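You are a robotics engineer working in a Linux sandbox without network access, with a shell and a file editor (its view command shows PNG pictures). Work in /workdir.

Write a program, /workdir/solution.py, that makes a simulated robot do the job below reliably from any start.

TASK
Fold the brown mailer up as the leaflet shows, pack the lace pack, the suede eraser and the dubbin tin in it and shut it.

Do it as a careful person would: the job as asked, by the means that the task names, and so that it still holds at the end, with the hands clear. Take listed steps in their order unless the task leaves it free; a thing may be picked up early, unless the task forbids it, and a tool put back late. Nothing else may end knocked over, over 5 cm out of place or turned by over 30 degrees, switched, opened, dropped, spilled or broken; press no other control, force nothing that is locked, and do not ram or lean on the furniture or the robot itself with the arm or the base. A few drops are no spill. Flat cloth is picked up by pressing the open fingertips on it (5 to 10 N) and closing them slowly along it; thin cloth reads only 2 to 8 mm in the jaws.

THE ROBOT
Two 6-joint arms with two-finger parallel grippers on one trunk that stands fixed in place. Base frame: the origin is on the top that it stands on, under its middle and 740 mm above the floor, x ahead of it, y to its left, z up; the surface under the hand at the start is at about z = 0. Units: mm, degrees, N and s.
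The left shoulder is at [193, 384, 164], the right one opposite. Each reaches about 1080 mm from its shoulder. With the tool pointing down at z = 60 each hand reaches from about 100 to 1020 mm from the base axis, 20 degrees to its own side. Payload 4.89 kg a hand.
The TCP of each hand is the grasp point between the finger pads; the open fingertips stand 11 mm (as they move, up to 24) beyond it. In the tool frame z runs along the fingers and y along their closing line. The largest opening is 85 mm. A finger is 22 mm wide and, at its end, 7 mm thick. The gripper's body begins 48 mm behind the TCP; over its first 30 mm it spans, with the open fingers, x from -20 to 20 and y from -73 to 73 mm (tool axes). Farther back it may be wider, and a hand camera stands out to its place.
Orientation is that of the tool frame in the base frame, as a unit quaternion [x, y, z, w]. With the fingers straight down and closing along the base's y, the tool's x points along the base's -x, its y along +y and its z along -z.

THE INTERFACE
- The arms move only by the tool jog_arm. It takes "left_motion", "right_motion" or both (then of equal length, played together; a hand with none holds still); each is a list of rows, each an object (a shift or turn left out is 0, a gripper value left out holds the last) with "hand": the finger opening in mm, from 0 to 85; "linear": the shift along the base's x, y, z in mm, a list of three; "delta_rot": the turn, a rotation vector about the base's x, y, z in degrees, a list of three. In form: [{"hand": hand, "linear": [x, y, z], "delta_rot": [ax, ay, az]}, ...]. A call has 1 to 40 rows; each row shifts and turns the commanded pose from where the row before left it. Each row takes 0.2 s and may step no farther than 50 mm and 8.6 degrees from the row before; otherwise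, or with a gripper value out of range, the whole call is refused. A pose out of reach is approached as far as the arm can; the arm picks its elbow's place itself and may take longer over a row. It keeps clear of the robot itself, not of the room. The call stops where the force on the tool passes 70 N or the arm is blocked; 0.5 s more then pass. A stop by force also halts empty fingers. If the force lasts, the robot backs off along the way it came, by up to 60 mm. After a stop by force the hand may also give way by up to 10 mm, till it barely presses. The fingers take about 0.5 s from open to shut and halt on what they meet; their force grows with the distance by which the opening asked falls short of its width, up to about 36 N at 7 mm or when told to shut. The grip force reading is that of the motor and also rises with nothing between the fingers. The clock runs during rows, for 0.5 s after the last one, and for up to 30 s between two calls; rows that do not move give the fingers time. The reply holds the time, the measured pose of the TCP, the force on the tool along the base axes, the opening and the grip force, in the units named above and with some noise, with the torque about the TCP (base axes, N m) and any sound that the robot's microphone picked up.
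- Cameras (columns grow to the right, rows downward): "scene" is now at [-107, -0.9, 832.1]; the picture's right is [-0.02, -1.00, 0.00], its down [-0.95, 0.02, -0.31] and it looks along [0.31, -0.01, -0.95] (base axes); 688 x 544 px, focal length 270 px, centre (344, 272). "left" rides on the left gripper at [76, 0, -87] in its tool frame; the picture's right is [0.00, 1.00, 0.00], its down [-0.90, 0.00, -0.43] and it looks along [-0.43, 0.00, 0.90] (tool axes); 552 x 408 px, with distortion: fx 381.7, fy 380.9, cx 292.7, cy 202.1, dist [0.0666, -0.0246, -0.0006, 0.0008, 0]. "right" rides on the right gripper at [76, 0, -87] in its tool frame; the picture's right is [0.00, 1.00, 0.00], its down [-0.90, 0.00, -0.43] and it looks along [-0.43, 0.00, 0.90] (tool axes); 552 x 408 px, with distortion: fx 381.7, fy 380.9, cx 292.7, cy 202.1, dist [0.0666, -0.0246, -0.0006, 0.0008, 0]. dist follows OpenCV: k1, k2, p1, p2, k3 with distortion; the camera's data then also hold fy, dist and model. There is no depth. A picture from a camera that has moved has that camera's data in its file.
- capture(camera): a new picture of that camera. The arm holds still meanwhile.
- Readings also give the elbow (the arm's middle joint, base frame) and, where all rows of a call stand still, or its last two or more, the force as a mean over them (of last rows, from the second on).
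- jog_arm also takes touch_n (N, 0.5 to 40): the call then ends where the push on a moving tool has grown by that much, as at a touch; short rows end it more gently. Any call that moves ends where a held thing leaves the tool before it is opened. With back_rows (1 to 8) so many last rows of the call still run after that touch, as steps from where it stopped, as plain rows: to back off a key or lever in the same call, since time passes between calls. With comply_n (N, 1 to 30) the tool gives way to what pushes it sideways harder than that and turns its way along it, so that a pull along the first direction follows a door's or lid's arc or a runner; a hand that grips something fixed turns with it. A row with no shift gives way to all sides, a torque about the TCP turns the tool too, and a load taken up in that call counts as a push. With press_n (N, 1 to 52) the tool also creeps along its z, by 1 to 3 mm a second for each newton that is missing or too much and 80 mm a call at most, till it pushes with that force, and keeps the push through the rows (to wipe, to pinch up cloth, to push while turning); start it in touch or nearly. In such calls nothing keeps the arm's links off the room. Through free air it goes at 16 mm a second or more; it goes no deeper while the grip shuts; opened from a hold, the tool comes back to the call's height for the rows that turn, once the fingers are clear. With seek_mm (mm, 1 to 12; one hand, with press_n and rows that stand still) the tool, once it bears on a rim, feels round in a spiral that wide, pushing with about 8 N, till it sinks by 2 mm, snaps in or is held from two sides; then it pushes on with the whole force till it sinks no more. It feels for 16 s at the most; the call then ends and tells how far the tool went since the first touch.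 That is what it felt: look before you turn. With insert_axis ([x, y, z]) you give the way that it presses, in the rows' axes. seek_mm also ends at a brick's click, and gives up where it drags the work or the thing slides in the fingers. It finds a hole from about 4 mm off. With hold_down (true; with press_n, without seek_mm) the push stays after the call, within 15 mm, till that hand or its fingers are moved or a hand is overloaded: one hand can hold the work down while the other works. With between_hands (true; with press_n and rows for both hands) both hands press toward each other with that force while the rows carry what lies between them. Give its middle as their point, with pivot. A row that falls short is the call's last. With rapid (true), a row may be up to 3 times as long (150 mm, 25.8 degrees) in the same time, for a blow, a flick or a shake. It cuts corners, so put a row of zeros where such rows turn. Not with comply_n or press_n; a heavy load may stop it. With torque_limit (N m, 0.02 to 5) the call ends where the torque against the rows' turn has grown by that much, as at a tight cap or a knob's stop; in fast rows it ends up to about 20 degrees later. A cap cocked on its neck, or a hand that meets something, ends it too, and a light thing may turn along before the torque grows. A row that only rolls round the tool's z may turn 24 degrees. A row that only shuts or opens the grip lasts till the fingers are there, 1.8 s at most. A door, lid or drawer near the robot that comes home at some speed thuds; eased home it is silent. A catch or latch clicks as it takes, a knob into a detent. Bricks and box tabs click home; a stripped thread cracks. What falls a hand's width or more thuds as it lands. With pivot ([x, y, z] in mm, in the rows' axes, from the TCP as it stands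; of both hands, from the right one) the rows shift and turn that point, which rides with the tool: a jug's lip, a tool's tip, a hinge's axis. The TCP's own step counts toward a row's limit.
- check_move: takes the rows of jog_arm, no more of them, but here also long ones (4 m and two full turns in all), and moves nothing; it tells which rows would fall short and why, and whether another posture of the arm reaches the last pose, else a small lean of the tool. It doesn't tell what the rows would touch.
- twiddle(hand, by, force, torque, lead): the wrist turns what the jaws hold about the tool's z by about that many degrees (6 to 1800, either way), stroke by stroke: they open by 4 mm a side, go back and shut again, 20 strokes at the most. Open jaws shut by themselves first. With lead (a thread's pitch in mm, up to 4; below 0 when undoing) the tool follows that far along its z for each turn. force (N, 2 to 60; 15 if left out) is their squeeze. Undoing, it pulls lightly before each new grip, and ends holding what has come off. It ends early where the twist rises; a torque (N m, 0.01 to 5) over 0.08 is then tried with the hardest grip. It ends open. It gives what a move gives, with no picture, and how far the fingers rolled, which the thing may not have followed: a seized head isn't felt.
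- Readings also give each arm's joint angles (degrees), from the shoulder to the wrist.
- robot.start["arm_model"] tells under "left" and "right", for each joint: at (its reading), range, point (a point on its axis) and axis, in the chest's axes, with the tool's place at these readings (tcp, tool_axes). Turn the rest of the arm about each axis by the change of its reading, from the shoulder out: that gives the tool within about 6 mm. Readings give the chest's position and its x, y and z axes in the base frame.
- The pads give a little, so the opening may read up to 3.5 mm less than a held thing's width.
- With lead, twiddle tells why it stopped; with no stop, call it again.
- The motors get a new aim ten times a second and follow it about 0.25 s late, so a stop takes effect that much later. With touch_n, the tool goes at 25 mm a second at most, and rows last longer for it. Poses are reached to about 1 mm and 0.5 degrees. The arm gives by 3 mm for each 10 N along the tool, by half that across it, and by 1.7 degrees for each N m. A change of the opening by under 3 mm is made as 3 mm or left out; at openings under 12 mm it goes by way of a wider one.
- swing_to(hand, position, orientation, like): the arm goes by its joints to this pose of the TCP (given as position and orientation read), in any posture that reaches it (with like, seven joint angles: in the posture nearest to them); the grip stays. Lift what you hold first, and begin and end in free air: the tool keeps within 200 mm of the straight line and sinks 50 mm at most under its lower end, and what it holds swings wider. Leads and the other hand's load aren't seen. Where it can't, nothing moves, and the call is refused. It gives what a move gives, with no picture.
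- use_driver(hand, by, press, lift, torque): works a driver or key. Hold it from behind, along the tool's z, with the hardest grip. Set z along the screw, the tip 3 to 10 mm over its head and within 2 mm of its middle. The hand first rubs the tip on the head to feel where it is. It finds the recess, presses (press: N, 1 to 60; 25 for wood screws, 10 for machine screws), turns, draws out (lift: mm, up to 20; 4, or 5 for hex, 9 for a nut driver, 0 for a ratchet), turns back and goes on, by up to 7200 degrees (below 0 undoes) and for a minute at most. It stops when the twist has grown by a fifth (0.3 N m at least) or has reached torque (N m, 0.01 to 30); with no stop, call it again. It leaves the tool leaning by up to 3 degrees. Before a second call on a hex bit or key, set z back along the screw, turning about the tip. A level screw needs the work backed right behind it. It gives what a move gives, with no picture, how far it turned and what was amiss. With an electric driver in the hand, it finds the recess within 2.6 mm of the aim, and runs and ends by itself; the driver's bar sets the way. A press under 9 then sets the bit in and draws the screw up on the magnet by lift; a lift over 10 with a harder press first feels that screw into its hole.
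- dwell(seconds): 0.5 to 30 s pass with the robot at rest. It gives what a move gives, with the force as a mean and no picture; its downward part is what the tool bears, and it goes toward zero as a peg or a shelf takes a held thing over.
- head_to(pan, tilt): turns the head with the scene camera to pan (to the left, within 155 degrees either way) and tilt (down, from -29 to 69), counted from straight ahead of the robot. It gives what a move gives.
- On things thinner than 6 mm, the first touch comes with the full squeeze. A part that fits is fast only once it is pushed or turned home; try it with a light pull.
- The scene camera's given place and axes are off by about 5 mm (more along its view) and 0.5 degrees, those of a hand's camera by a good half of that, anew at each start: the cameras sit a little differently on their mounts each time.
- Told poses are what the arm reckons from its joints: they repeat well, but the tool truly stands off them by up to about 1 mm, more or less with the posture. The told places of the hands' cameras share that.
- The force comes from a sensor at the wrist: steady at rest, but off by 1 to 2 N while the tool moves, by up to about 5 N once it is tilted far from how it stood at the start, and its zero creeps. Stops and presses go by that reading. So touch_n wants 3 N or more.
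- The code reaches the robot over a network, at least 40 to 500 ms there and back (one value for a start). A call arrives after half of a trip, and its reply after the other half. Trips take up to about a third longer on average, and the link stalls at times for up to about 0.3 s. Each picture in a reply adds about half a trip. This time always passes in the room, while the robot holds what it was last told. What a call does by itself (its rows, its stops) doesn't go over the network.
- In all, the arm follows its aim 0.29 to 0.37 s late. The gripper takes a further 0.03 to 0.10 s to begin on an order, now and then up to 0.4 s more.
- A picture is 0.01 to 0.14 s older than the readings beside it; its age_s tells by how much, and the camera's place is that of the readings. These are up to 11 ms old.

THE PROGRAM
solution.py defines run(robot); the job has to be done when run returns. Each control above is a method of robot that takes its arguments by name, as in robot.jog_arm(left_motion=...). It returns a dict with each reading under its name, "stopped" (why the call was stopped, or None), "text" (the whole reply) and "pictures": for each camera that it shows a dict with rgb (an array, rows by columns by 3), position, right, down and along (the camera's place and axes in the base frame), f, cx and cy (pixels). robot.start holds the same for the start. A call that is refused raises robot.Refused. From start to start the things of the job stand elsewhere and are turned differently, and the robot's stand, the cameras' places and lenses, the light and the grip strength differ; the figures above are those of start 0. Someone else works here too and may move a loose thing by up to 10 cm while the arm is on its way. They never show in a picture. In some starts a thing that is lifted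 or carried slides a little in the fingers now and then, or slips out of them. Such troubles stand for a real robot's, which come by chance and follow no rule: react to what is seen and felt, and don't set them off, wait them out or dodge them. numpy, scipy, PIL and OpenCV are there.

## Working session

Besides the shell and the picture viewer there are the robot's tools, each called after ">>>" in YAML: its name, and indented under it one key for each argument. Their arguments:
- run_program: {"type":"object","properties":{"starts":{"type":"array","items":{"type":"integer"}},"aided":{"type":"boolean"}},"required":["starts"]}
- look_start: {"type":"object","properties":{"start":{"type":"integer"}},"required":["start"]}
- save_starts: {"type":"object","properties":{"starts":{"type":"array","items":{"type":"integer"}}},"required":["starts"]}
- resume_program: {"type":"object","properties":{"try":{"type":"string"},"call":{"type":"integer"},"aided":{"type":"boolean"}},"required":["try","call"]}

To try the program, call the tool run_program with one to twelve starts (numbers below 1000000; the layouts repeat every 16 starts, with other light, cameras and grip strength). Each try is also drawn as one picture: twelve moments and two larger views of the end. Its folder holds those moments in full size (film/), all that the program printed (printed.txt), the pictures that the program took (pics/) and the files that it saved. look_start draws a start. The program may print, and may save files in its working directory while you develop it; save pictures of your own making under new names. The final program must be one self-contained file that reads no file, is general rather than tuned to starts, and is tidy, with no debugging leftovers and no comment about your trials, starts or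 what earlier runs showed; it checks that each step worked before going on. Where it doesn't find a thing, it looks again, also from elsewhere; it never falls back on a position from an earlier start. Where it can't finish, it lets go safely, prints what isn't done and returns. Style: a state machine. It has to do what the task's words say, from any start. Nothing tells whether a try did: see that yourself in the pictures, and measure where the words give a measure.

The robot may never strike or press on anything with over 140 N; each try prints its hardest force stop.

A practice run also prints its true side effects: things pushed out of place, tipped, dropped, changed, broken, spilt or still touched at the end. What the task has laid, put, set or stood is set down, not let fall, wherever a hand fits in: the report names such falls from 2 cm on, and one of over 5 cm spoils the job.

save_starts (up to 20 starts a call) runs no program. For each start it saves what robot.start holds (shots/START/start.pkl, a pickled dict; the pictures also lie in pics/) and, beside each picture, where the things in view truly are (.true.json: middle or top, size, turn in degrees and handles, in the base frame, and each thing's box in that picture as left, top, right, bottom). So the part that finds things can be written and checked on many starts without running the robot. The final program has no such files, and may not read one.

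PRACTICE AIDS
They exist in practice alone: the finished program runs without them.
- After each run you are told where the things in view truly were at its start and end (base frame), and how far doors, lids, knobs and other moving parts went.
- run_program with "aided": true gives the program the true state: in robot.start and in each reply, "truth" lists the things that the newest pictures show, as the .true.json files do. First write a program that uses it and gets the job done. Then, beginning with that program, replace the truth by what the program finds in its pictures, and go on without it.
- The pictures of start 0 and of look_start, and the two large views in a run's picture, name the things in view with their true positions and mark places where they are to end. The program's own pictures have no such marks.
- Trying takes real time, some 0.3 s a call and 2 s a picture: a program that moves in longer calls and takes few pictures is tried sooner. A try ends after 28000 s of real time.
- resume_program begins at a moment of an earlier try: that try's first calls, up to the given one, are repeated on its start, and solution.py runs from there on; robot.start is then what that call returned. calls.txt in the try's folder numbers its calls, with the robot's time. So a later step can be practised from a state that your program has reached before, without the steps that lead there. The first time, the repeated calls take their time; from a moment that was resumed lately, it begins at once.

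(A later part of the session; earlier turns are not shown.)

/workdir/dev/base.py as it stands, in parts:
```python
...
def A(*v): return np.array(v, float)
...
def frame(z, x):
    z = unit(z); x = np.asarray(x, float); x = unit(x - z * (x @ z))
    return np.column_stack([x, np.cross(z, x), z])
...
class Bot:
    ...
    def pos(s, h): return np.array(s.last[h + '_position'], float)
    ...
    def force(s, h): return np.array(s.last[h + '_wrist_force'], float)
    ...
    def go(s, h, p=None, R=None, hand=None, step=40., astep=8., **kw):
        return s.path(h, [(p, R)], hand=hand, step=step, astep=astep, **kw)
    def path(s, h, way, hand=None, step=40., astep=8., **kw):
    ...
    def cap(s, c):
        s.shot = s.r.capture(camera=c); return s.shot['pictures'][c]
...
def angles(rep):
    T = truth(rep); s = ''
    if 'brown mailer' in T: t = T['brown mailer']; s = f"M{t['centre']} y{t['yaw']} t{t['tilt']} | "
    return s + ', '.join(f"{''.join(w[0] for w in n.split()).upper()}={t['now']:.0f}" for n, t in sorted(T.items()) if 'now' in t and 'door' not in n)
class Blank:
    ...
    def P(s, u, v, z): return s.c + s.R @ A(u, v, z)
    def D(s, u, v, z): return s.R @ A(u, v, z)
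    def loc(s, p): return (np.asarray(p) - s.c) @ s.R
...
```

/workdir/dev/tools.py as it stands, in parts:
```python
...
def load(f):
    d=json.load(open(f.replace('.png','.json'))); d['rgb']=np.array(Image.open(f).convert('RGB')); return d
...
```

View /workdir/start0/pics/000_scene.png

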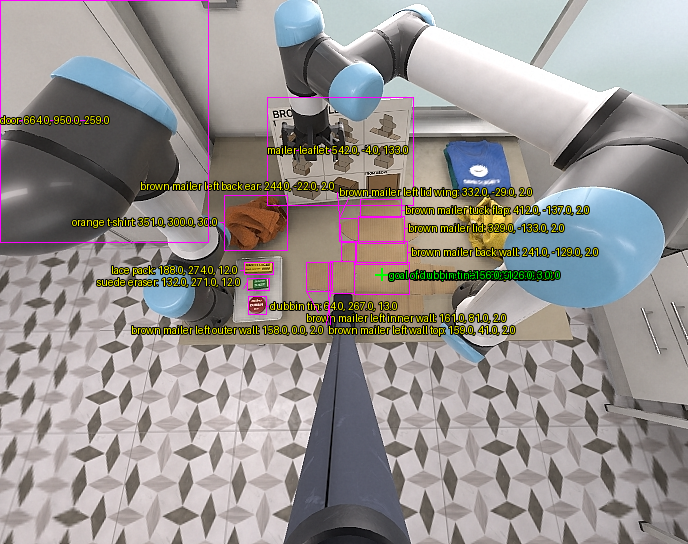

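```bash
cd /workdir && ls runs/*/pics | head -80; cat dev/kin.py; cat dev/tools.py; cat dev/mont.py; cat dev/p5.py
```

```text
runs/002_start1/pics:
000_left.json
000_left.png
000_right.json
000_right.png
000_scene.json
000_scene.png

runs/003_start0/pics:
000_left.json
000_left.png
000_right.json
000_right.png
000_scene.json
000_scene.png
002_right.json
002_right.png
004_right.json
004_right.png
007_right.json
007_right.png
009_right.json
009_right.png
011_right.json
011_right.png
014_right.json
014_right.png
016_right.json
016_right.png
018_right.json
018_right.png
021_right.json
021_right.png
023_right.json
023_right.png
025_right.json
025_right.png

runs/004_start0/pics:
000_left.json
000_left.png
000_right.json
000_right.png
000_scene.json
000_scene.png
008_left.json
008_left.png

runs/005_start0/pics:
000_left.json
000_left.png
000_right.json
000_right.png
000_scene.json
000_scene.png
008_left.json
008_left.png
011_left.json
011_left.png
015_left.json
015_left.png
019_left.json
019_left.png
022_left.json
022_left.png
025_left.json
025_left.png

runs/006_start0/pics:
000_left.json
000_left.png
000_right.json
000_right.png
000_scene.json
000_scene.png
033_left.json
033_left.png
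034_scene.json
034_scene.png
055_left.json
import numpy as np
Z=np.array([0,0,1.]); MIR=np.array([1,-1,1.])
def ik(hand,p,R,flip=1):
    """returns (q deg[6], capsules list) or None"""
    p=np.asarray(p,float); t=R[:,2].copy(); x=R[:,0].copy()
    if hand=='left': p=p*MIR; t=t*MIR; x=x*MIR
    B=np.array([60,-420,163.5]); W3=p-242*t; r=W3-B; rho=np.hypot(r[0],r[1])
    if rho<135: return None
    q1=np.arctan2(r[1],r[0])-np.arcsin(134/rho)
    d=np.array([np.cos(q1),np.sin(q1),0]); n=np.array([-d[1],d[0],0])
    e5=np.cross(t,n); s=np.linalg.norm(e5); e5=flip*e5/s
    q6=flip*np.arctan2(s,t@n)
    W2=W3-100*e5; a=(W2-B)@d; h=W2[2]-B[2]; L=np.hypot(a,h)
    c=(L*L-425**2-392**2)/(2*425*392)
    if abs(c)>1: return None
    q4=np.arccos(c); q2=np.arctan2(a,h)-np.arctan2(392*np.sin(q4),425+392*np.cos(q4))
    e2=np.sin(q2)*d+np.cos(q2)*Z; e3=np.sin(q2+q4)*d+np.cos(q2+q4)*Z
    q5=q2+q4+np.pi/2-np.arctan2(e5@d,e5@Z)
    q5=(np.degrees(q5)+76.5)%360-76.5
    q7=np.arctan2(np.cross(-e5,x)@t,-e5@x)
    S=B+138*n; E=S+425*e2-131*n; W1=E+392*e3
    caps=[('sh',B-100*Z,B+20*Z,60),('ua0',S-100*n,S+20*n,60),('ua',S,S+400*e2,50),('el',E+20*n,E+140*n,55),('fa',E+10*e3,E+390*e3,38),
          ('w1',W1-20*n,W1+120*n,40),('w2',W2-20*e5,W2+100*e5,40),('w3',W3-20*t,W3+60*t,40),('body',W3+60*t,W3+125*t,39),('base',B*[1,1,0],B*[1,1,0]+20*Z,75)]
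    if hand=='left': caps=[(k,a*MIR,b*MIR,r) for k,a,b,r in caps]
    return np.array([np.degrees(q1),np.degrees(q2),np.degrees(q4),q5,np.degrees(q6),np.degrees(q7)]),caps
def tipz(g): return np.interp(g,[0,20,40,60,85],[23.8,23.9,22.5,18.9,10.8])
def handcaps(p,R,g=0):
    w=g/2; tz=tipz(g); ky=np.interp(g,[0,40,85],[56,64,65]); kz=np.interp(g,[0,40,85],[-60,-70,-85])
    L=[('cam',(86,-6,-98),(86,6,-98),19),('lamp',(-45,-5,-92),(-45,5,-108),13),('palm',(0,-20,-75),(0,20,-75),22)]
    for s in (1,-1):
        L+=[('fin',(0,s*(w+4),tz-9),(0,s*(w+6),tz-40),11),('link',(0,s*(w+18),tz-46),(0,s*ky,kz),15)]
    return [(k,p+R@np.array(a,float),p+R@np.array(b,float),r) for k,a,b,r in L]
def segdist(a0,a1,b0,b1):
    d1=a1-a0; d2=b1-b0; r=a0-b0
    a=(d1*d1).sum(-1); e=(d2*d2).sum(-1); f=(d2*r).sum(-1); c=(d1*r).sum(-1); b=(d1*d2).sum(-1)
    den=a*e-b*b; s=np.clip((b*f-c*e)/np.maximum(den,1e-9),0,1)
    t=np.clip((b*s+f)/e,0,1); s=np.clip((b*t-c)/a,0,1)
    return np.linalg.norm(a0+d1*s[...,None]-b0-d2*t[...,None],axis=-1)
def pairs(A,B):
    a0=np.array([c[1] for c in A],float)[:,None]; a1=np.array([c[2] for c in A],float)[:,None]; ar=np.array([c[3] for c in A])[:,None]
    b0=np.array([c[1] for c in B],float)[None]; b1=np.array([c[2] for c in B],float)[None]; br=np.array([c[3] for c in B])[None]
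    D=segdist(a0,a1,b0,b1)-ar-br; i,j=np.unravel_index(D.argmin(),D.shape)
    return round(float(D[i,j]),0),A[i][0]+'-'+B[j][0]
POST=[('post',np.array([0,0,0.]),np.array([0,0,60.]),45),('brk',np.array([-60,0,120.]),np.array([35,0,120.]),24),('pole',np.array([0,0,120.]),np.array([-130,0,650.]),22),('pole2',np.array([-130,0,650.]),np.array([-130,0,850.]),50)]
def arm(hand,p,R,g=0,flip=1):
    r=ik(hand,p,R,flip)
    if r is None: return None
    return r[0],r[1]+handcaps(np.asarray(p,float),R,g)
def selfclear(caps):
    near=[c for c in caps if c[0] in('sh','ua0','ua','base')]
    far=[c for c in caps if c[0] not in('sh','ua0','ua','base','el','fa')]
    a=pairs(far,near)
    b=pairs([c for c in far if c[0] not in ('w1','w2')],[c for c in caps if c[0]=='fa'])
    c=pairs([c for c in caps if c[0]=='fa'],[c for c in caps if c[0] in('sh','base','ua0')])
    return min(a,b,c)
import numpy as np, cv2, json, glob
from PIL import Image
def load(f):
    d=json.load(open(f.replace('.png','.json'))); d['rgb']=np.array(Image.open(f).convert('RGB')); return d
def project(pic,P):
    d=np.asarray(P,float)-np.asarray(pic['position'])
    z=d@np.asarray(pic['along']); x=d@np.asarray(pic['right'])/z; y=d@np.asarray(pic['down'])/z
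    if pic.get('dist') is not None:
        k1,k2,p1,p2,k3=pic['dist']; r=x*x+y*y; r=np.minimum(r,1.6); g=1+r*(k1+r*(k2+r*k3))
        x,y=x*g+2*p1*x*y+p2*(r+2*x*x), y*g+p1*(r+2*y*y)+2*p2*x*y
    return np.stack([pic['cx']+pic['f']*x, pic['cy']+pic.get('fy',pic['f'])*y],-1)
def ortho(pic,c,yaw,ur,vr,s,z):
    # u to the right of the picture, v up
    a=np.radians(yaw); U=np.array([np.cos(a),np.sin(a),0]); V=np.array([-np.sin(a),np.cos(a),0])
    u=np.arange(ur[0],ur[1],1/s); v=np.arange(vr[1],vr[0],-1/s)
    P=np.array([c[0],c[1],z])+u[None,:,None]*U+v[:,None,None]*V
    q=project(pic,P).astype(np.float32)
    return cv2.remap(pic['rgb'],q[...,0],q[...,1],cv2.INTER_CUBIC)
def grid(im,ur,vr,s,st=10):
    im=im.copy(); o=im.copy()
    for u in range(int(np.ceil(ur[0]/st))*st,int(ur[1]),st):
        x=int(round((u-ur[0])*s)); cv2.line(o,(x,0),(x,im.shape[0]),(0,0,255) if u%50 else (255,0,0),1)
    for v in range(int(np.ceil(vr[0]/st))*st,int(vr[1]),st):
        y=int(round((vr[1]-v)*s)); cv2.line(o,(0,y),(im.shape[1],y),(0,0,255) if v%50 else (255,0,0),1)
    im=cv2.addWeighted(im,.8,o,.2,0)
    for u in range(int(np.ceil(ur[0]/50))*50,int(ur[1]),50): cv2.putText(im,str(u),(int((u-ur[0])*s),12),0,.45,(255,0,0))
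    for v in range(int(np.ceil(vr[0]/50))*50,int(vr[1]),50): cv2.putText(im,str(v),(0,int((vr[1]-v)*s)),0,.45,(255,0,0))
    return im
import sys
from PIL import Image, ImageDraw
def mont(files, out, cols=3, scale=1.0, rot=False):
    ims=[Image.open(f).convert('RGB') for f in files]
    if rot: ims=[i.rotate(180) for i in ims]
    ims=[i.resize((int(i.width*scale),int(i.height*scale)),Image.LANCZOS) for i in ims]
    w=max(i.width for i in ims); h=max(i.height for i in ims)
    W=Image.new('RGB',(w*min(cols,len(ims)),h*((len(ims)+cols-1)//cols)))
    for k,i in enumerate(ims):
        ImageDraw.Draw(i).text((3,3),files[k].split('/')[-1],fill=(255,0,0))
        W.paste(i,((k%cols)*w,(k//cols)*h))
    W.save(out)
if __name__=='__main__':
    out=sys.argv[1]; cols=int(sys.argv[2]); scale=float(sys.argv[3]); fs=sys.argv[4:]
    r = fs[0]=='rot'
    mont(fs[1:] if r else fs,out,cols,scale,r)
def run(robot):
    b = Bot(robot)
    B = Blank((153.0, -126), -92.2)
    o = -B.U
    def pose(s, z, eps, v=184):   # leading lower corner of the fingertip at distance s outward, height z
        e = np.radians(eps); back = np.cos(e) * o + np.sin(e) * B.Z
        R = frame(-back, np.sin(e) * o - np.cos(e) * B.Z)
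        return B.c + o * s + B.Z * z + B.V * v + R[:, 0] * 11 - R[:, 2] * TIP, R
    def log(tag, dw=0.5):
        b.last = robot.dwell(seconds=dw)
        T = truth(b.last)
        print(tag, b.force('left') @ B.R, B.loc(b.pos('left')), [T[n]['now'] if n in T else None for n in ('left lid wing', 'lid', 'back wall')], T.get('brown mailer', {}).get('centre'))
    Rr = frame(B.D(-0.4, 0, -1), B.D(1, 0, 0))
    b.go('right', tcp(B.P(55, 184, 60), Rr), Rr, hand=0)
    b.go('left', A(300, 400, 250), pose(0, 0, 90)[1], hand=0)
    b.go('left', *pose(160, 150, 90))
    b.go('right', tcp(B.P(55, 184, 14), Rr))
    b.go('right', tcp(B.P(55, 184, -2), Rr), step=1, touch_n=4)
    b.last = robot.jog_arm(right_motion=[{}] * 6, press_n=30, hold_down=True)
    b.go('left', *pose(150, 10, 90))
    b.go('left', *pose(150, -3, 90), step=1, touch_n=3); log('table')
    z0 = b.pos('left')[2] - TIP
    b.go('left', *pose(150, z0 + 0.3, 90))
    b.cap('left')
    b.go('left', *pose(135, z0 + 0.3, 90), step=0.7, touch_n=4); log('edge')
    s0 = -B.loc(b.pos('left'))[0] - 11
    r = 65.5; sh = s0 - r
    b.go('left', *pose(s0 - 2.5, z0 + 0.3, 90)); log('pre')
    def arc(ph, rr, d=-1.3):
        a = np.radians(ph); return sh + rr * np.cos(a) - d * np.sin(a), z0 + 1.6 + rr * np.sin(a) + d * np.cos(a)
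    for ph in range(10, 61, 10):
        b.path('left', [pose(*arc(q, r - 2.5), 90) for q in (ph - 6.7, ph - 3.3, ph)]); log(ph)
    b.go('left', *pose(150, 25, 90), step=6); log('free'); log('free', 5)
    for ph in (75, 90, 105, 120, 135, 150):
        b.go('left', *pose(145, 20, 80))
        b.path('left', [pose(*arc(q, 52, -1.6), 90 if ph > 100 else 70) for q in np.arange(30, ph + 1, 7.5)]); log(ph)
        b.path('left', [pose(*arc(q, 52, -1.6), 90 if ph > 100 else 70) for q in np.arange(ph, 29, -7.5)] + [pose(145, 20, 80)]); log('free'); log('free', 5)
    log('free', 25)
    b.cap('left')
```

```bash
cd /workdir && python3 dev/mont.py tmp/a.png 3 0.9 runs/003_start0/pics/0{02,04,07,09,11,14,16,18,21,23,25}_right.png
```

```text
(no output)
```

View /workdir/tmp/a.png

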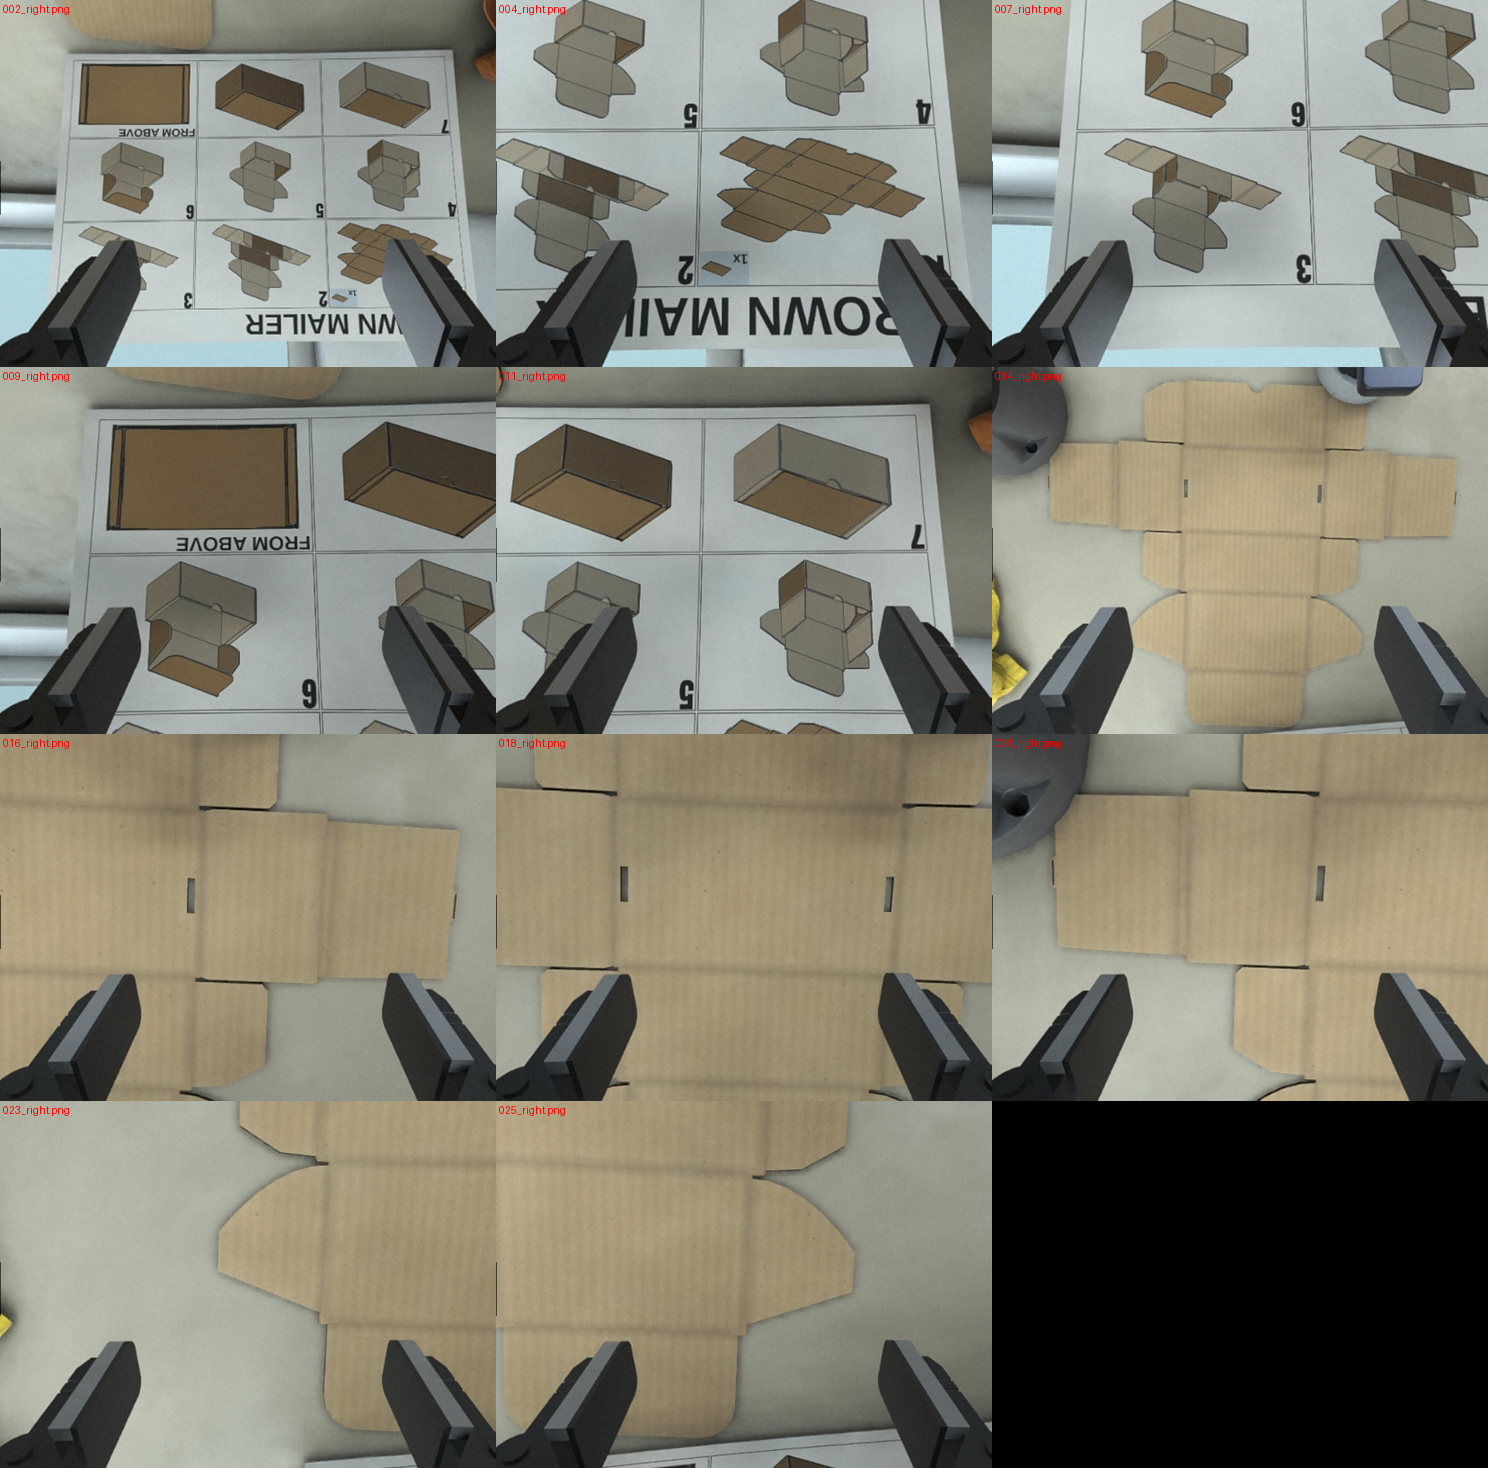

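```bash
cd /workdir && cat > dev/lay.py <<'E'
import json,glob,pickle,numpy as np
def lay(k):
    T={}
    for f in sorted(glob.glob(f'/workdir/shots/{k}/pics/*.true.json')):
        d=json.load(open(f))
        d=d if isinstance(d,list) else d.get('things',d)
        for t in d: T.setdefault(t['name'],t)
    return T
if __name__=='__main__':
  for k in range(16):
    T=lay(k)
    s=pickle.load(open(f'/workdir/shots/{k}/start.pkl','rb'))
    g=lambda n:(T[n].get('centre'),T[n].get('yaw')) if n in T else None
    print(k,'M',g('brown mailer'),'L',g('mailer leaflet'),'tray',g('goods tray'),'lace',g('lace pack'))
  print({n:(t.get('centre'),t.get('size')) for n,t in lay(0).items() if 'mailer ' not in n})
E
python3 dev/lay.py; ls shots/0 shots/0/pics
```

```text
0 M ([152.0, -126.0, 2.0], -92.0) L ([542.0, -4.0, 133.0], -85.0) tray None lace ([188.0, 274.0, 12.0], -89.0)
1 M ([160.0, -94.0, 2.0], -93.0) L ([609.0, -25.0, 133.0], -91.0) tray None lace ([190.0, 260.0, 12.0], -84.0)
2 M ([153.0, -85.0, 2.0], -69.0) L ([582.0, -55.0, 133.0], -81.0) tray None lace ([188.0, 237.0, 12.0], -96.0)
3 M ([162.0, -84.0, 2.0], -58.0) L ([558.0, -74.0, 133.0], -95.0) tray None lace ([153.0, 246.0, 12.0], -101.0)
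4 M ([137.0, -126.0, 2.0], -79.0) L ([600.0, -42.0, 133.0], -95.0) tray None lace ([193.0, 256.0, 12.0], -91.0)
5 M ([149.0, -125.0, 2.0], -92.0) L ([586.0, -92.0, 133.0], -86.0) tray None lace ([188.0, 251.0, 12.0], -84.0)
6 M ([167.0, -70.0, 2.0], -126.0) L ([570.0, -106.0, 133.0], -105.0) tray None lace ([173.0, 254.0, 12.0], -86.0)
7 M ([109.0, -130.0, 2.0], -95.0) L ([600.0, -126.0, 133.0], -92.0) tray None lace ([161.0, 284.0, 12.0], -90.0)
8 M ([174.0, -50.0, 2.0], -82.0) L ([603.0, -7.0, 133.0], -97.0) tray None lace ([148.0, 282.0, 12.0], -91.0)
9 M ([150.0, -106.0, 2.0], -107.0) L ([566.0, 18.0, 133.0], -85.0) tray None lace ([159.0, 259.0, 12.0], -78.0)
10 M ([101.0, -147.0, 2.0], -99.0) L ([597.0, -6.0, 133.0], -84.0) tray None lace ([164.0, 253.0, 12.0], -97.0)
11 M ([130.0, -126.0, 2.0], -83.0) L ([532.0, -146.0, 133.0], -90.0) tray None lace ([156.0, 244.0, 12.0], -106.0)
12 M ([170.0, -10.0, 2.0], -122.0) L ([597.0, -64.0, 133.0], -84.0) tray None lace ([164.0, 280.0, 12.0], -87.0)
13 M ([145.0, -105.0, 2.0], -70.0) L ([546.0, -118.0, 133.0], -82.0) tray None lace ([195.0, 245.0, 12.0], -86.0)
14 M ([147.0, -128.0, 2.0], -128.0) L ([569.0, -101.0, 133.0], -93.0) tray None lace ([189.0, 243.0, 12.0], -92.0)
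15 M ([165.0, -76.0, 2.0], -104.0) L ([562.0, -31.0, 133.0], -86.0) tray None lace ([183.0, 271.0, 12.0], -88.0)
{'brown mailer': ([152.0, -126.0, 2.0], [176.0, 103.0, 3.0]), 'lace pack': ([188.0, 274.0, 12.0], [90.0, 32.0, 17.0]), 'suede eraser': ([132.0, 271.0, 12.0], [68.0, 29.0, 17.0]), 'dubbin tin': ([64.0, 267.0, 13.0], [54.0, 54.0, 17.0]), 'orange t-shirt': ([351.0, 300.0, 30.0], None), 'door': ([664.0, 950.0, 259.0], None)}
shots/0:
pics
start.pkl

shots/0/pics:
000_left.json
000_left.png
000_left.true.json
000_right.json
000_right.png
000_right.true.json
000_scene.json
000_scene.png
000_scene.true.json
```

```bash
cd /workdir && cat >> dev/base.py <<'E'
def tool(tip, back, cam, lead=(0, 0), g=0):
    """TCP pose that puts the fingertip point (lead = offset in tool x,y) at tip"""
    R = frame(-np.asarray(back, float), cam)
    tz = np.interp(g, [0, 20, 40, 60, 85], [23.8, 23.9, 22.5, 18.9, 10.8])
    return np.asarray(tip, float) - R @ A(lead[0], lead[1], tz), R
def mklog(b, robot, B):
    def log(tag, h='left', dw=0.5):
        if dw: b.last = robot.dwell(seconds=dw)
        print(tag, 'F', b.force(h) @ B.R, angles(b.last))
    return log
E
cat > dev/p7.py <<'E'
def run(robot):
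    b = Bot(robot)
    B = Blank((153.0, -126), -92.2); log = mklog(b, robot, B)
    up = B.Z
    b.go('right', *tool(B.P(0, 10, 60), up, -B.V, g=85), hand=85)
    L = lambda u, v, z: tool(B.P(u, v, z), up, -B.U, lead=(-11, 0))
    b.go('left', A(330, 400, 250), L(0, 0, 0)[1], hand=0)
    b.go('left', *L(-90, 250, 150))
    b.go('right', *tool(B.P(0, 10, 12), up, -B.V, g=85))
    b.go('right', *tool(B.P(0, 10, -2), up, -B.V, g=85), step=1, touch_n=4)
    b.last = robot.jog_arm(right_motion=[{}] * 6, press_n=45, hold_down=True); log('held', 'right')
    v0 = 250
    b.go('left', *L(-82, v0, 10))
    b.go('left', *L(-82, v0, -3), step=1, touch_n=3)
    z0 = b.pos('left')[2] - 23.8; print('z0', z0)
    b.go('left', *L(-82, v0, z0 + 0.4))
    b.cap('scene')
    b.go('left', *L(-65, v0, z0 + 0.4), step=0.7, touch_n=3); log('edge')
    u0 = B.loc(b.pos('left'))[0] + 11; print('u0', u0)
    b.go('left', *L(u0 + 2.5, v0, z0 + 0.4)); log('pre')
    r = v0 - 7 - 52
    def arc(ph):
        a = np.radians(ph); d = -1.2
        return L(u0 + 2.5, 52 + 7 + r * np.cos(a) - d * np.sin(a), z0 + 1.6 + r * np.sin(a) + d * np.cos(a))
    for ph in range(5, 61, 5):
        b.path('left', [arc(q) for q in (ph - 3.3, ph - 1.7, ph)]); log(ph)
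    b.cap('scene')
    b.go('left', b.pos('left') + B.D(-15, 0, 0), step=3); log('free'); log('free', dw=3)
    b.cap('scene')
E
cat dev/base.py dev/p7.py > solution.py
```

```text
(no output)
```

>>> run_program:
  starts: [0]
  aided: true

```text
start 0: the program ran to its end; ended at 65 s after 44 calls; force stops 0; side effects: kit box is still touched; picture: runs/013_start0/film.png
truly, at the start (base frame, mm): brown mailer middle [152.0, -126.0, 2.0], turned -92.0 degrees; lace pack middle [188.0, 274.0, 12.0], turned -89.0 degrees; brown mailer inside top [156.0, -126.0, 3.0], turned -92.0 degrees; suede eraser middle [132.0, 271.0, 12.0], turned -84.0 degrees; dubbin tin middle [64.0, 267.0, 13.0], turned -87.0 degrees; mailer leaflet middle [542.0, -4.0, 133.0], turned -85.0 degrees; brown mailer left lid wing middle [332.0, -29.0, 2.0], turned to 0.0 degrees (shut 90.0, open 0.0); brown mailer left back ear middle [244.0, -22.0, 2.0], turned to 0.0 degrees (shut 90.0, open 0.0); orange t-shirt middle [351.0, 300.0, 30.0], its own corners (two of the hem, then the upper outer ends) [[274.0, 321.0, 2.0], [340.0, 271.0, 4.0], [339.0, 214.0, 1.0], [296.0, 389.0, 1.0]], the middle of its top edge [450.0, 275.0, 9.0], 18% lying open; brown mailer tuck flap middle [412.0, -137.0, 2.0], turned to -0.0 degrees (shut 90.0, open 0.0); brown mailer lid middle [329.0, -133.0, 2.0], turned to -0.0 degrees (shut 90.0, open 0.0); brown mailer left inner wall middle [161.0, 81.0, 2.0], turned to 0.0 degrees (shut 90.0, open 0.0); brown mailer left wall top middle [159.0, 41.0, 2.0], turned to 0.0 degrees (shut 90.0, open 0.0); brown mailer left outer wall middle [158.0, 0.0, 2.0], turned to -0.0 degrees (shut 90.0, open 0.0); brown mailer back wall middle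 [241.0, -129.0, 2.0], turned to -0.0 degrees (shut 90.0, open 0.0); door middle [664.0, 950.0, 259.0], turned to 0.0 degrees (shut 0.0, open 100.0)
truly, at the end (base frame, mm): brown mailer middle [153.0, -125.0, 2.0], turned -93.0 degrees; lace pack middle [188.0, 274.0, 12.0], turned -89.0 degrees; brown mailer inside top [157.0, -125.0, 3.0], turned -93.0 degrees; suede eraser middle [132.0, 271.0, 12.0], turned -84.0 degrees; dubbin tin middle [64.0, 267.0, 13.0], turned -87.0 degrees; brown mailer back wall middle [242.0, -129.0, 2.0], turned to 0.8 degrees (shut 90.0, open 0.0); brown mailer front wall middle [65.0, -121.0, 2.0], turned to 0.0 degrees (shut 90.0, open 0.0); brown mailer left outer wall middle [159.0, 1.0, 2.0], turned to 0.0 degrees (shut 90.0, open 0.0); brown mailer right outer wall middle [147.0, -251.0, 2.0], turned to 0.1 degrees (shut 90.0, open 0.0); brown mailer left back ear middle [246.0, -22.0, 2.0], turned to 0.0 degrees (shut 90.0, open 0.0); brown mailer left front ear middle [71.0, -13.0, 2.0], turned to 0.0 degrees (shut 90.0, open 0.0); brown mailer right front ear middle [61.0, -229.0, 2.0], turned to 0.0 degrees (shut 90.0, open 0.0); brown mailer lid middle [330.0, -133.0, 2.0], turned to -1.4 degrees (shut 90.0, open 0.0); brown mailer left wall top middle [161.0, 42.0, 2.0], turned to -0.0 degrees (shut 90.0, open 0.0); brown mailer left lid wing middle [333.0, -29.0, 2.0], turned to -0.1 degrees (shut 90.0, open 0.0); brown mailer right lid wing middle [324.0, -238.0, 2.0], turned to -0.1 degrees (shut 90.0, open 0.0)
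truly, parts that move: brown mailer left lid wing turns from 90 (shut) to 0 (open) degrees: 0 at the start, -0.1 to 0 on the way, -0.1 at the end; brown mailer left back ear turns from 90 (shut) to 0 (open) degrees: 0 at the start, 0 to 0 on the way, 0 at the end; brown mailer tuck flap turns from 90 (shut) to 0 (open) degrees: -0 at the start, -0 to 0.5 on the way, 0.5 at the end; brown mailer lid turns from 90 (shut) to 0 (open) degrees: -0 at the start, -1.4 to 9.1 on the way, -1.4 at the end; brown mailer left inner wall turns from 90 (shut) to 0 (open) degrees: 0 at the start, 0 to 0 on the way, 0 at the end; brown mailer left wall top turns from 90 (shut) to 0 (open) degrees: 0 at the start, 0 to 0 on the way, -0 at the end; brown mailer left outer wall turns from 90 (shut) to 0 (open) degrees: -0 at the start, -0 to -0 on the way, 0 at the end; brown mailer back wall turns from 90 (shut) to 0 (open) degrees: -0 at the start, -0 to 13.5 on the way, 0.8 at the end
held F [ 4.4 -7.6 44.9] M[152.0, -126.0, 2.0] y-92.0 t0 | BW=0, FW=0, LBE=0, LFE=0, LOW=0, LWT=-0, L=-0, RBE=0, RFE=0, ROW=0
z0 -0.1999999999999993
edge F [ 0.1 -0.1  0.1] M[153.0, -125.0, 2.0] y-92.0 t0 | BW=0, FW=0, LBE=0, LFE=0, LLW=-0, LOW=0, L=-0, RFE=0, ROW=0, TF=-0
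u0 -73.05727668009276
pre F [-3.1 -0.3  0.1] M[153.0, -125.0, 2.0] y-93.0 t0 | BW=0, FW=0, LBE=0, LFE=0, LLW=-0, LOW=0, L=-0, RFE=0, ROW=0, TF=-0
5 F [-3.  -0.9 -0.1] M[153.0, -125.0, 2.0] y-93.0 t0 | BW=4, FW=0, LBE=0, LFE=0, LLW=-0, LOW=0, L=2, RFE=0, ROW=0, TF=-0
10 F [-3.  -0.2 -1.2] M[153.0, -125.0, 2.0] y-93.0 t0 | BW=7, FW=0, LBE=0, LFE=0, LLW=-0, LOW=0, L=4, RFE=0, ROW=0, TF=0
15 F [-2.2 -0.2 -1. ] M[153.0, -125.0, 2.0] y-93.0 t0 | BW=10, FW=0, LBE=0, LFE=0, LLW=-0, LOW=0, L=7, RFE=0, ROW=0, TF=0
20 F [-2.8  0.6 -1.2] M[153.0, -125.0, 2.0] y-93.0 t0 | BW=14, FW=0, LBE=0, LFE=0, LLW=-0, LOW=0, L=9, RFE=0, ROW=0, TF=0
25 F [ 0.5 -0.1 -0.1] M[153.0, -125.0, 2.0] y-93.0 t0 | BW=1, FW=0, LBE=0, LFE=0, LLW=-0, LOW=0, L=-1, RFE=0, ROW=0, TF=0
30 F [ 0.2 -0.1  0.1] M[153.0, -125.0, 2.0] y-93.0 t0 | BW=1, FW=0, LBE=0, LFE=0, LLW=-0, LOW=0, L=-1, RFE=0, ROW=0, TF=0
35 F [-0.   0.4  0.1] M[153.0, -125.0, 2.0] y-93.0 t0 | BW=1, FW=0, LBE=0, LFE=0, LLW=-0, LOW=0, LWT=-0, L=-1, RFE=0, ROW=0, TF=0
40 F [ 0.3  0.  -0.3] M[153.0, -125.0, 2.0] y-93.0 t0 | BW=1, FW=0, LBE=0, LFE=0, LLW=-0, LOW=0, LWT=-0, L=-1, RFE=0, ROW=0, TF=0
45 F [ 0.4 -0.1 -0.4] M[153.0, -125.0, 2.0] y-93.0 t0 | BW=1, FW=0, LBE=0, LFE=0, LLW=-0, LOW=0, LWT=-0, L=-1, RFE=0, ROW=0, TF=0
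50 F [ 0.  -0.2  0.3] M[153.0, -125.0, 2.0] y-93.0 t0 | BW=1, FW=0, LBE=0, LFE=0, LLW=-0, LOW=0, LWT=-0, L=-1, RFE=0, RLW=-0, ROW=0
55 F [ 0.1 -0.1 -0.7] M[153.0, -125.0, 2.0] y-93.0 t0 | BW=1, FW=0, LBE=0, LFE=0, LLW=-0, LOW=0, LWT=-0, L=-1, RFE=0, RLW=-0, ROW=0
60 F [ 0.3  0.  -0.1] M[153.0, -125.0, 2.0] y-93.0 t0 | BW=1, FW=0, LBE=0, LFE=0, LLW=-0, LOW=0, LWT=-0, L=-1, RFE=0, RLW=-0, ROW=0
free F [-0.2 -0.1  0.4] M[153.0, -125.0, 2.0] y-93.0 t0 | BW=1, FW=0, LBE=0, LFE=0, LLW=-0, LOW=0, LWT=-0, L=-1, RFE=0, RLW=-0, ROW=0
free F [ 0.1 -0.2  0.6] M[153.0, -125.0, 2.0] y-93.0 t0 | BW=1, FW=0, LBE=0, LFE=0, LLW=-0, LOW=0, LWT=-0, L=-1, RFE=0, RLW=-0, ROW=0
```

```bash
cd /workdir && sed -n 1,20p runs/013_start0/calls.txt | cut -c1-150
cat > dev/p8.py <<'E'
def run(robot):
    b = Bot(robot)
    B = Blank((153.0, -126), -92.2); log = mklog(b, robot, B)
    up = B.Z
    L = lambda u, v, z: tool(B.P(u, v, z), up, -B.U, lead=(-11, 0))
    v0 = 250; z0 = -0.2; u0 = -73.06; pre = 6
    b.go('left', *L(u0 + pre, v0, z0 + 0.2)); log('pre'); print(b.last['truth'][:2])
    r = v0 - 7 - 52
    def arc(ph):
        a = np.radians(ph); d = -1.4
        return L(u0 + pre, 52 + 7 + r * np.cos(a) - d * np.sin(a), z0 + 1.6 + r * np.sin(a) + d * np.cos(a))
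    for ph in range(15, 61, 15):
        b.path('left', [arc(q) for q in np.arange(ph - 12.5, ph + .1, 2.5)]); log(ph, dw=0)
    b.cap('scene')
    b.go('left', b.pos('left') + B.D(-15, 0, 0), step=3); log('free'); log('free', dw=3)
    b.cap('scene')
E
cat dev/base.py dev/p8.py > solution.py
```

```text
1 2.8 s jog_arm
2 5.9 s jog_arm
3 9.2 s jog_arm
4 10.3 s jog_arm
5 13.5 s jog_arm
6 15.4 s jog_arm
7 16.5 s dwell
8 18.1 s jog_arm
9 21.3 s jog_arm
10 22.2 s jog_arm
11 22.3 s capture
12 25.9 s jog_arm
13 27.0 s dwell
14 27.9 s jog_arm
15 29.0 s dwell
16 30.4 s jog_arm
17 31.4 s dwell
18 32.8 s jog_arm
19 33.9 s dwell
20 35.2 s jog_arm
```

>>> resume_program:
  try: "013_start0"
  call: 13
  aided: true

```text
start 0: the program ran to its end; ended at 44 s after 11 calls; force stops 0; side effects: kit box is still touched; picture: runs/014_start0/film.png
truly, at the start (base frame, mm): brown mailer middle [152.0, -126.0, 2.0], turned -92.0 degrees; lace pack middle [188.0, 274.0, 12.0], turned -89.0 degrees; brown mailer inside top [156.0, -126.0, 3.0], turned -92.0 degrees; suede eraser middle [132.0, 271.0, 12.0], turned -84.0 degrees; dubbin tin middle [64.0, 267.0, 13.0], turned -87.0 degrees; mailer leaflet middle [542.0, -4.0, 133.0], turned -85.0 degrees; brown mailer left lid wing middle [332.0, -29.0, 2.0], turned to 0.0 degrees (shut 90.0, open 0.0); brown mailer left back ear middle [244.0, -22.0, 2.0], turned to 0.0 degrees (shut 90.0, open 0.0); orange t-shirt middle [351.0, 300.0, 30.0], its own corners (two of the hem, then the upper outer ends) [[274.0, 321.0, 2.0], [340.0, 271.0, 4.0], [339.0, 214.0, 1.0], [296.0, 389.0, 1.0]], the middle of its top edge [450.0, 275.0, 9.0], 18% lying open; brown mailer tuck flap middle [412.0, -137.0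, 2.0], turned to -0.0 degrees (shut 90.0, open 0.0); brown mailer lid middle [329.0, -133.0, 2.0], turned to -0.0 degrees (shut 90.0, open 0.0); brown mailer left inner wall middle [161.0, 81.0, 2.0], turned to 0.0 degrees (shut 90.0, open 0.0); brown mailer left wall top middle [159.0, 41.0, 2.0], turned to 0.0 degrees (shut 90.0, open 0.0); brown mailer left outer wall middle [158.0, 0.0, 2.0], turned to -0.0 degrees (shut 90.0, open 0.0); brown mailer back wall middle [241.0, -129.0, 2.0], turned to -0.0 degrees (shut 90.0, open 0.0); door middle [664.0, 950.0, 259.0], turned to 0.0 degrees (shut 0.0, open 100.0)
truly, at the end (base frame, mm): brown mailer middle [154.0, -125.0, 2.0], turned -93.0 degrees; lace pack middle [188.0, 274.0, 12.0], turned -89.0 degrees; brown mailer inside top [158.0, -126.0, 3.0], turned -93.0 degrees; suede eraser middle [132.0, 271.0, 12.0], turned -84.0 degrees; dubbin tin middle [64.0, 267.0, 13.0], turned -87.0 degrees; brown mailer back wall middle [242.0, -130.0, 10.0], turned to 13.5 degrees (shut 90.0, open 0.0); brown mailer front wall middle [65.0, -120.0, 2.0], turned to 0.0 degrees (shut 90.0, open 0.0); brown mailer left outer wall middle [161.0, 0.0, 2.0], turned to 0.0 degrees (shut 90.0, open 0.0); brown mailer right outer wall middle [146.0, -251.0, 2.0], turned to 0.1 degrees (shut 90.0, open 0.0); brown mailer left back ear middle [246.0, -23.0, 10.0], turned to 0.0 degrees (shut 90.0, open 0.0); brown mailer left front ear middle [72.0, -13.0, 2.0], turned to 0.0 degrees (shut 90.0, open 0.0); brown mailer right front ear middle [60.0, -228.0, 2.0], turned to 0.0 degrees (shut 90.0, open 0.0); brown mailer left lid wing middle [331.0, -31.0, 29.0], turned to -0.0 degrees (shut 90.0, open 0.0); brown mailer lid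 middle [327.0, -135.0, 29.0], turned to -1.6 degrees (shut 90.0, open 0.0); brown mailer left wall top middle [163.0, 41.0, 2.0], turned to -0.0 degrees (shut 90.0, open 0.0); brown mailer right lid wing middle [320.0, -240.0, 29.0], turned to 0.0 degrees (shut 90.0, open 0.0)
truly, parts that move: brown mailer left lid wing turns from 90 (shut) to 0 (open) degrees: 0 at the start, 0 to 0 on the way, -0 at the end; brown mailer left back ear turns from 90 (shut) to 0 (open) degrees: 0 at the start, 0 to 0 on the way, 0 at the end; brown mailer tuck flap turns from 90 (shut) to 0 (open) degrees: -0 at the start, -0 to -0 on the way, 0 at the end; brown mailer lid turns from 90 (shut) to 0 (open) degrees: -0 at the start, -1.6 to 10.7 on the way, -1.6 at the end; brown mailer left inner wall turns from 90 (shut) to 0 (open) degrees: 0 at the start, 0 to 0 on the way, 0 at the end; brown mailer left wall top turns from 90 (shut) to 0 (open) degrees: 0 at the start, 0 to 0 on the way, -0 at the end; brown mailer left outer wall turns from 90 (shut) to 0 (open) degrees: -0 at the start, -0 to -0 on the way, 0 at the end; brown mailer back wall turns from 90 (shut) to 0 (open) degrees: -0 at the start, -0 to 51.3 on the way, 13.5 at the end
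pre F [-7.6  0.7  1.1] M[153.0, -125.0, 2.0] y-93.0 t0 | BW=0, FW=0, LBE=0, LFE=0, LLW=0, LOW=0, L=-0, RBE=0, RFE=0, ROW=0, TF=0
[{'name': 'brown mailer', 'centre': [153.0, -125.0, 2.0], 'size': [176.0, 103.0, 3.0], 'yaw': -93.0, 'tilt': 0, 'foot_top_z': [0.0, 3.0]}, {'name': 'lace pack', 'centre': [188.0, 274.0, 12.0], 'size': [90.0, 32.0, 17.0], 'yaw': -89.0, 'tilt': 0, 'foot_top_z': [4.0, 21.0]}]
15 F [-4.9  0.6 -0.7] M[153.0, -125.0, 2.0] y-93.0 t0 | BW=10, FW=0, LBE=0, LFE=0, LLW=0, LOW=0, L=7, RBE=0, ROW=0, TF=0
30 F [-6.1 -0.3 -1.7] M[153.0, -125.0, 2.0] y-93.0 t0 | BW=23, FW=0, LBE=0, LFE=0, LLW=0, LOW=0, L=10, RBE=0, RFE=0, ROW=0, TF=0
45 F [-5.7  1.2 -1. ] M[153.0, -125.0, 2.0] y-93.0 t0 | BW=37, FW=0, LBE=0, LFE=0, LLW=0, LOW=0, L=11, RBE=0, RFE=0, ROW=0, TF=0
60 F [-10.5   2.4   1. ] M[153.0, -126.0, 2.0] y-93.0 t0 | BW=51, FW=0, LBE=0, LFE=0, LLW=0, LOW=0, L=11, RBE=0, RFE=0, ROW=0, TF=0
free F [ 0.4 -0.3 -0.1] M[154.0, -126.0, 2.0] y-93.0 t0 | BW=14, FW=0, LBE=0, LFE=0, LLW=0, LOW=0, LWT=-0, L=-2, RFE=0, RLW=0, ROW=0
free F [ 0.5 -0.3  0. ] M[154.0, -125.0, 2.0] y-93.0 t0 | BW=14, FW=0, LBE=0, LFE=0, LLW=-0, LOW=0, LWT=-0, L=-2, RFE=0, RLW=0, ROW=0
```

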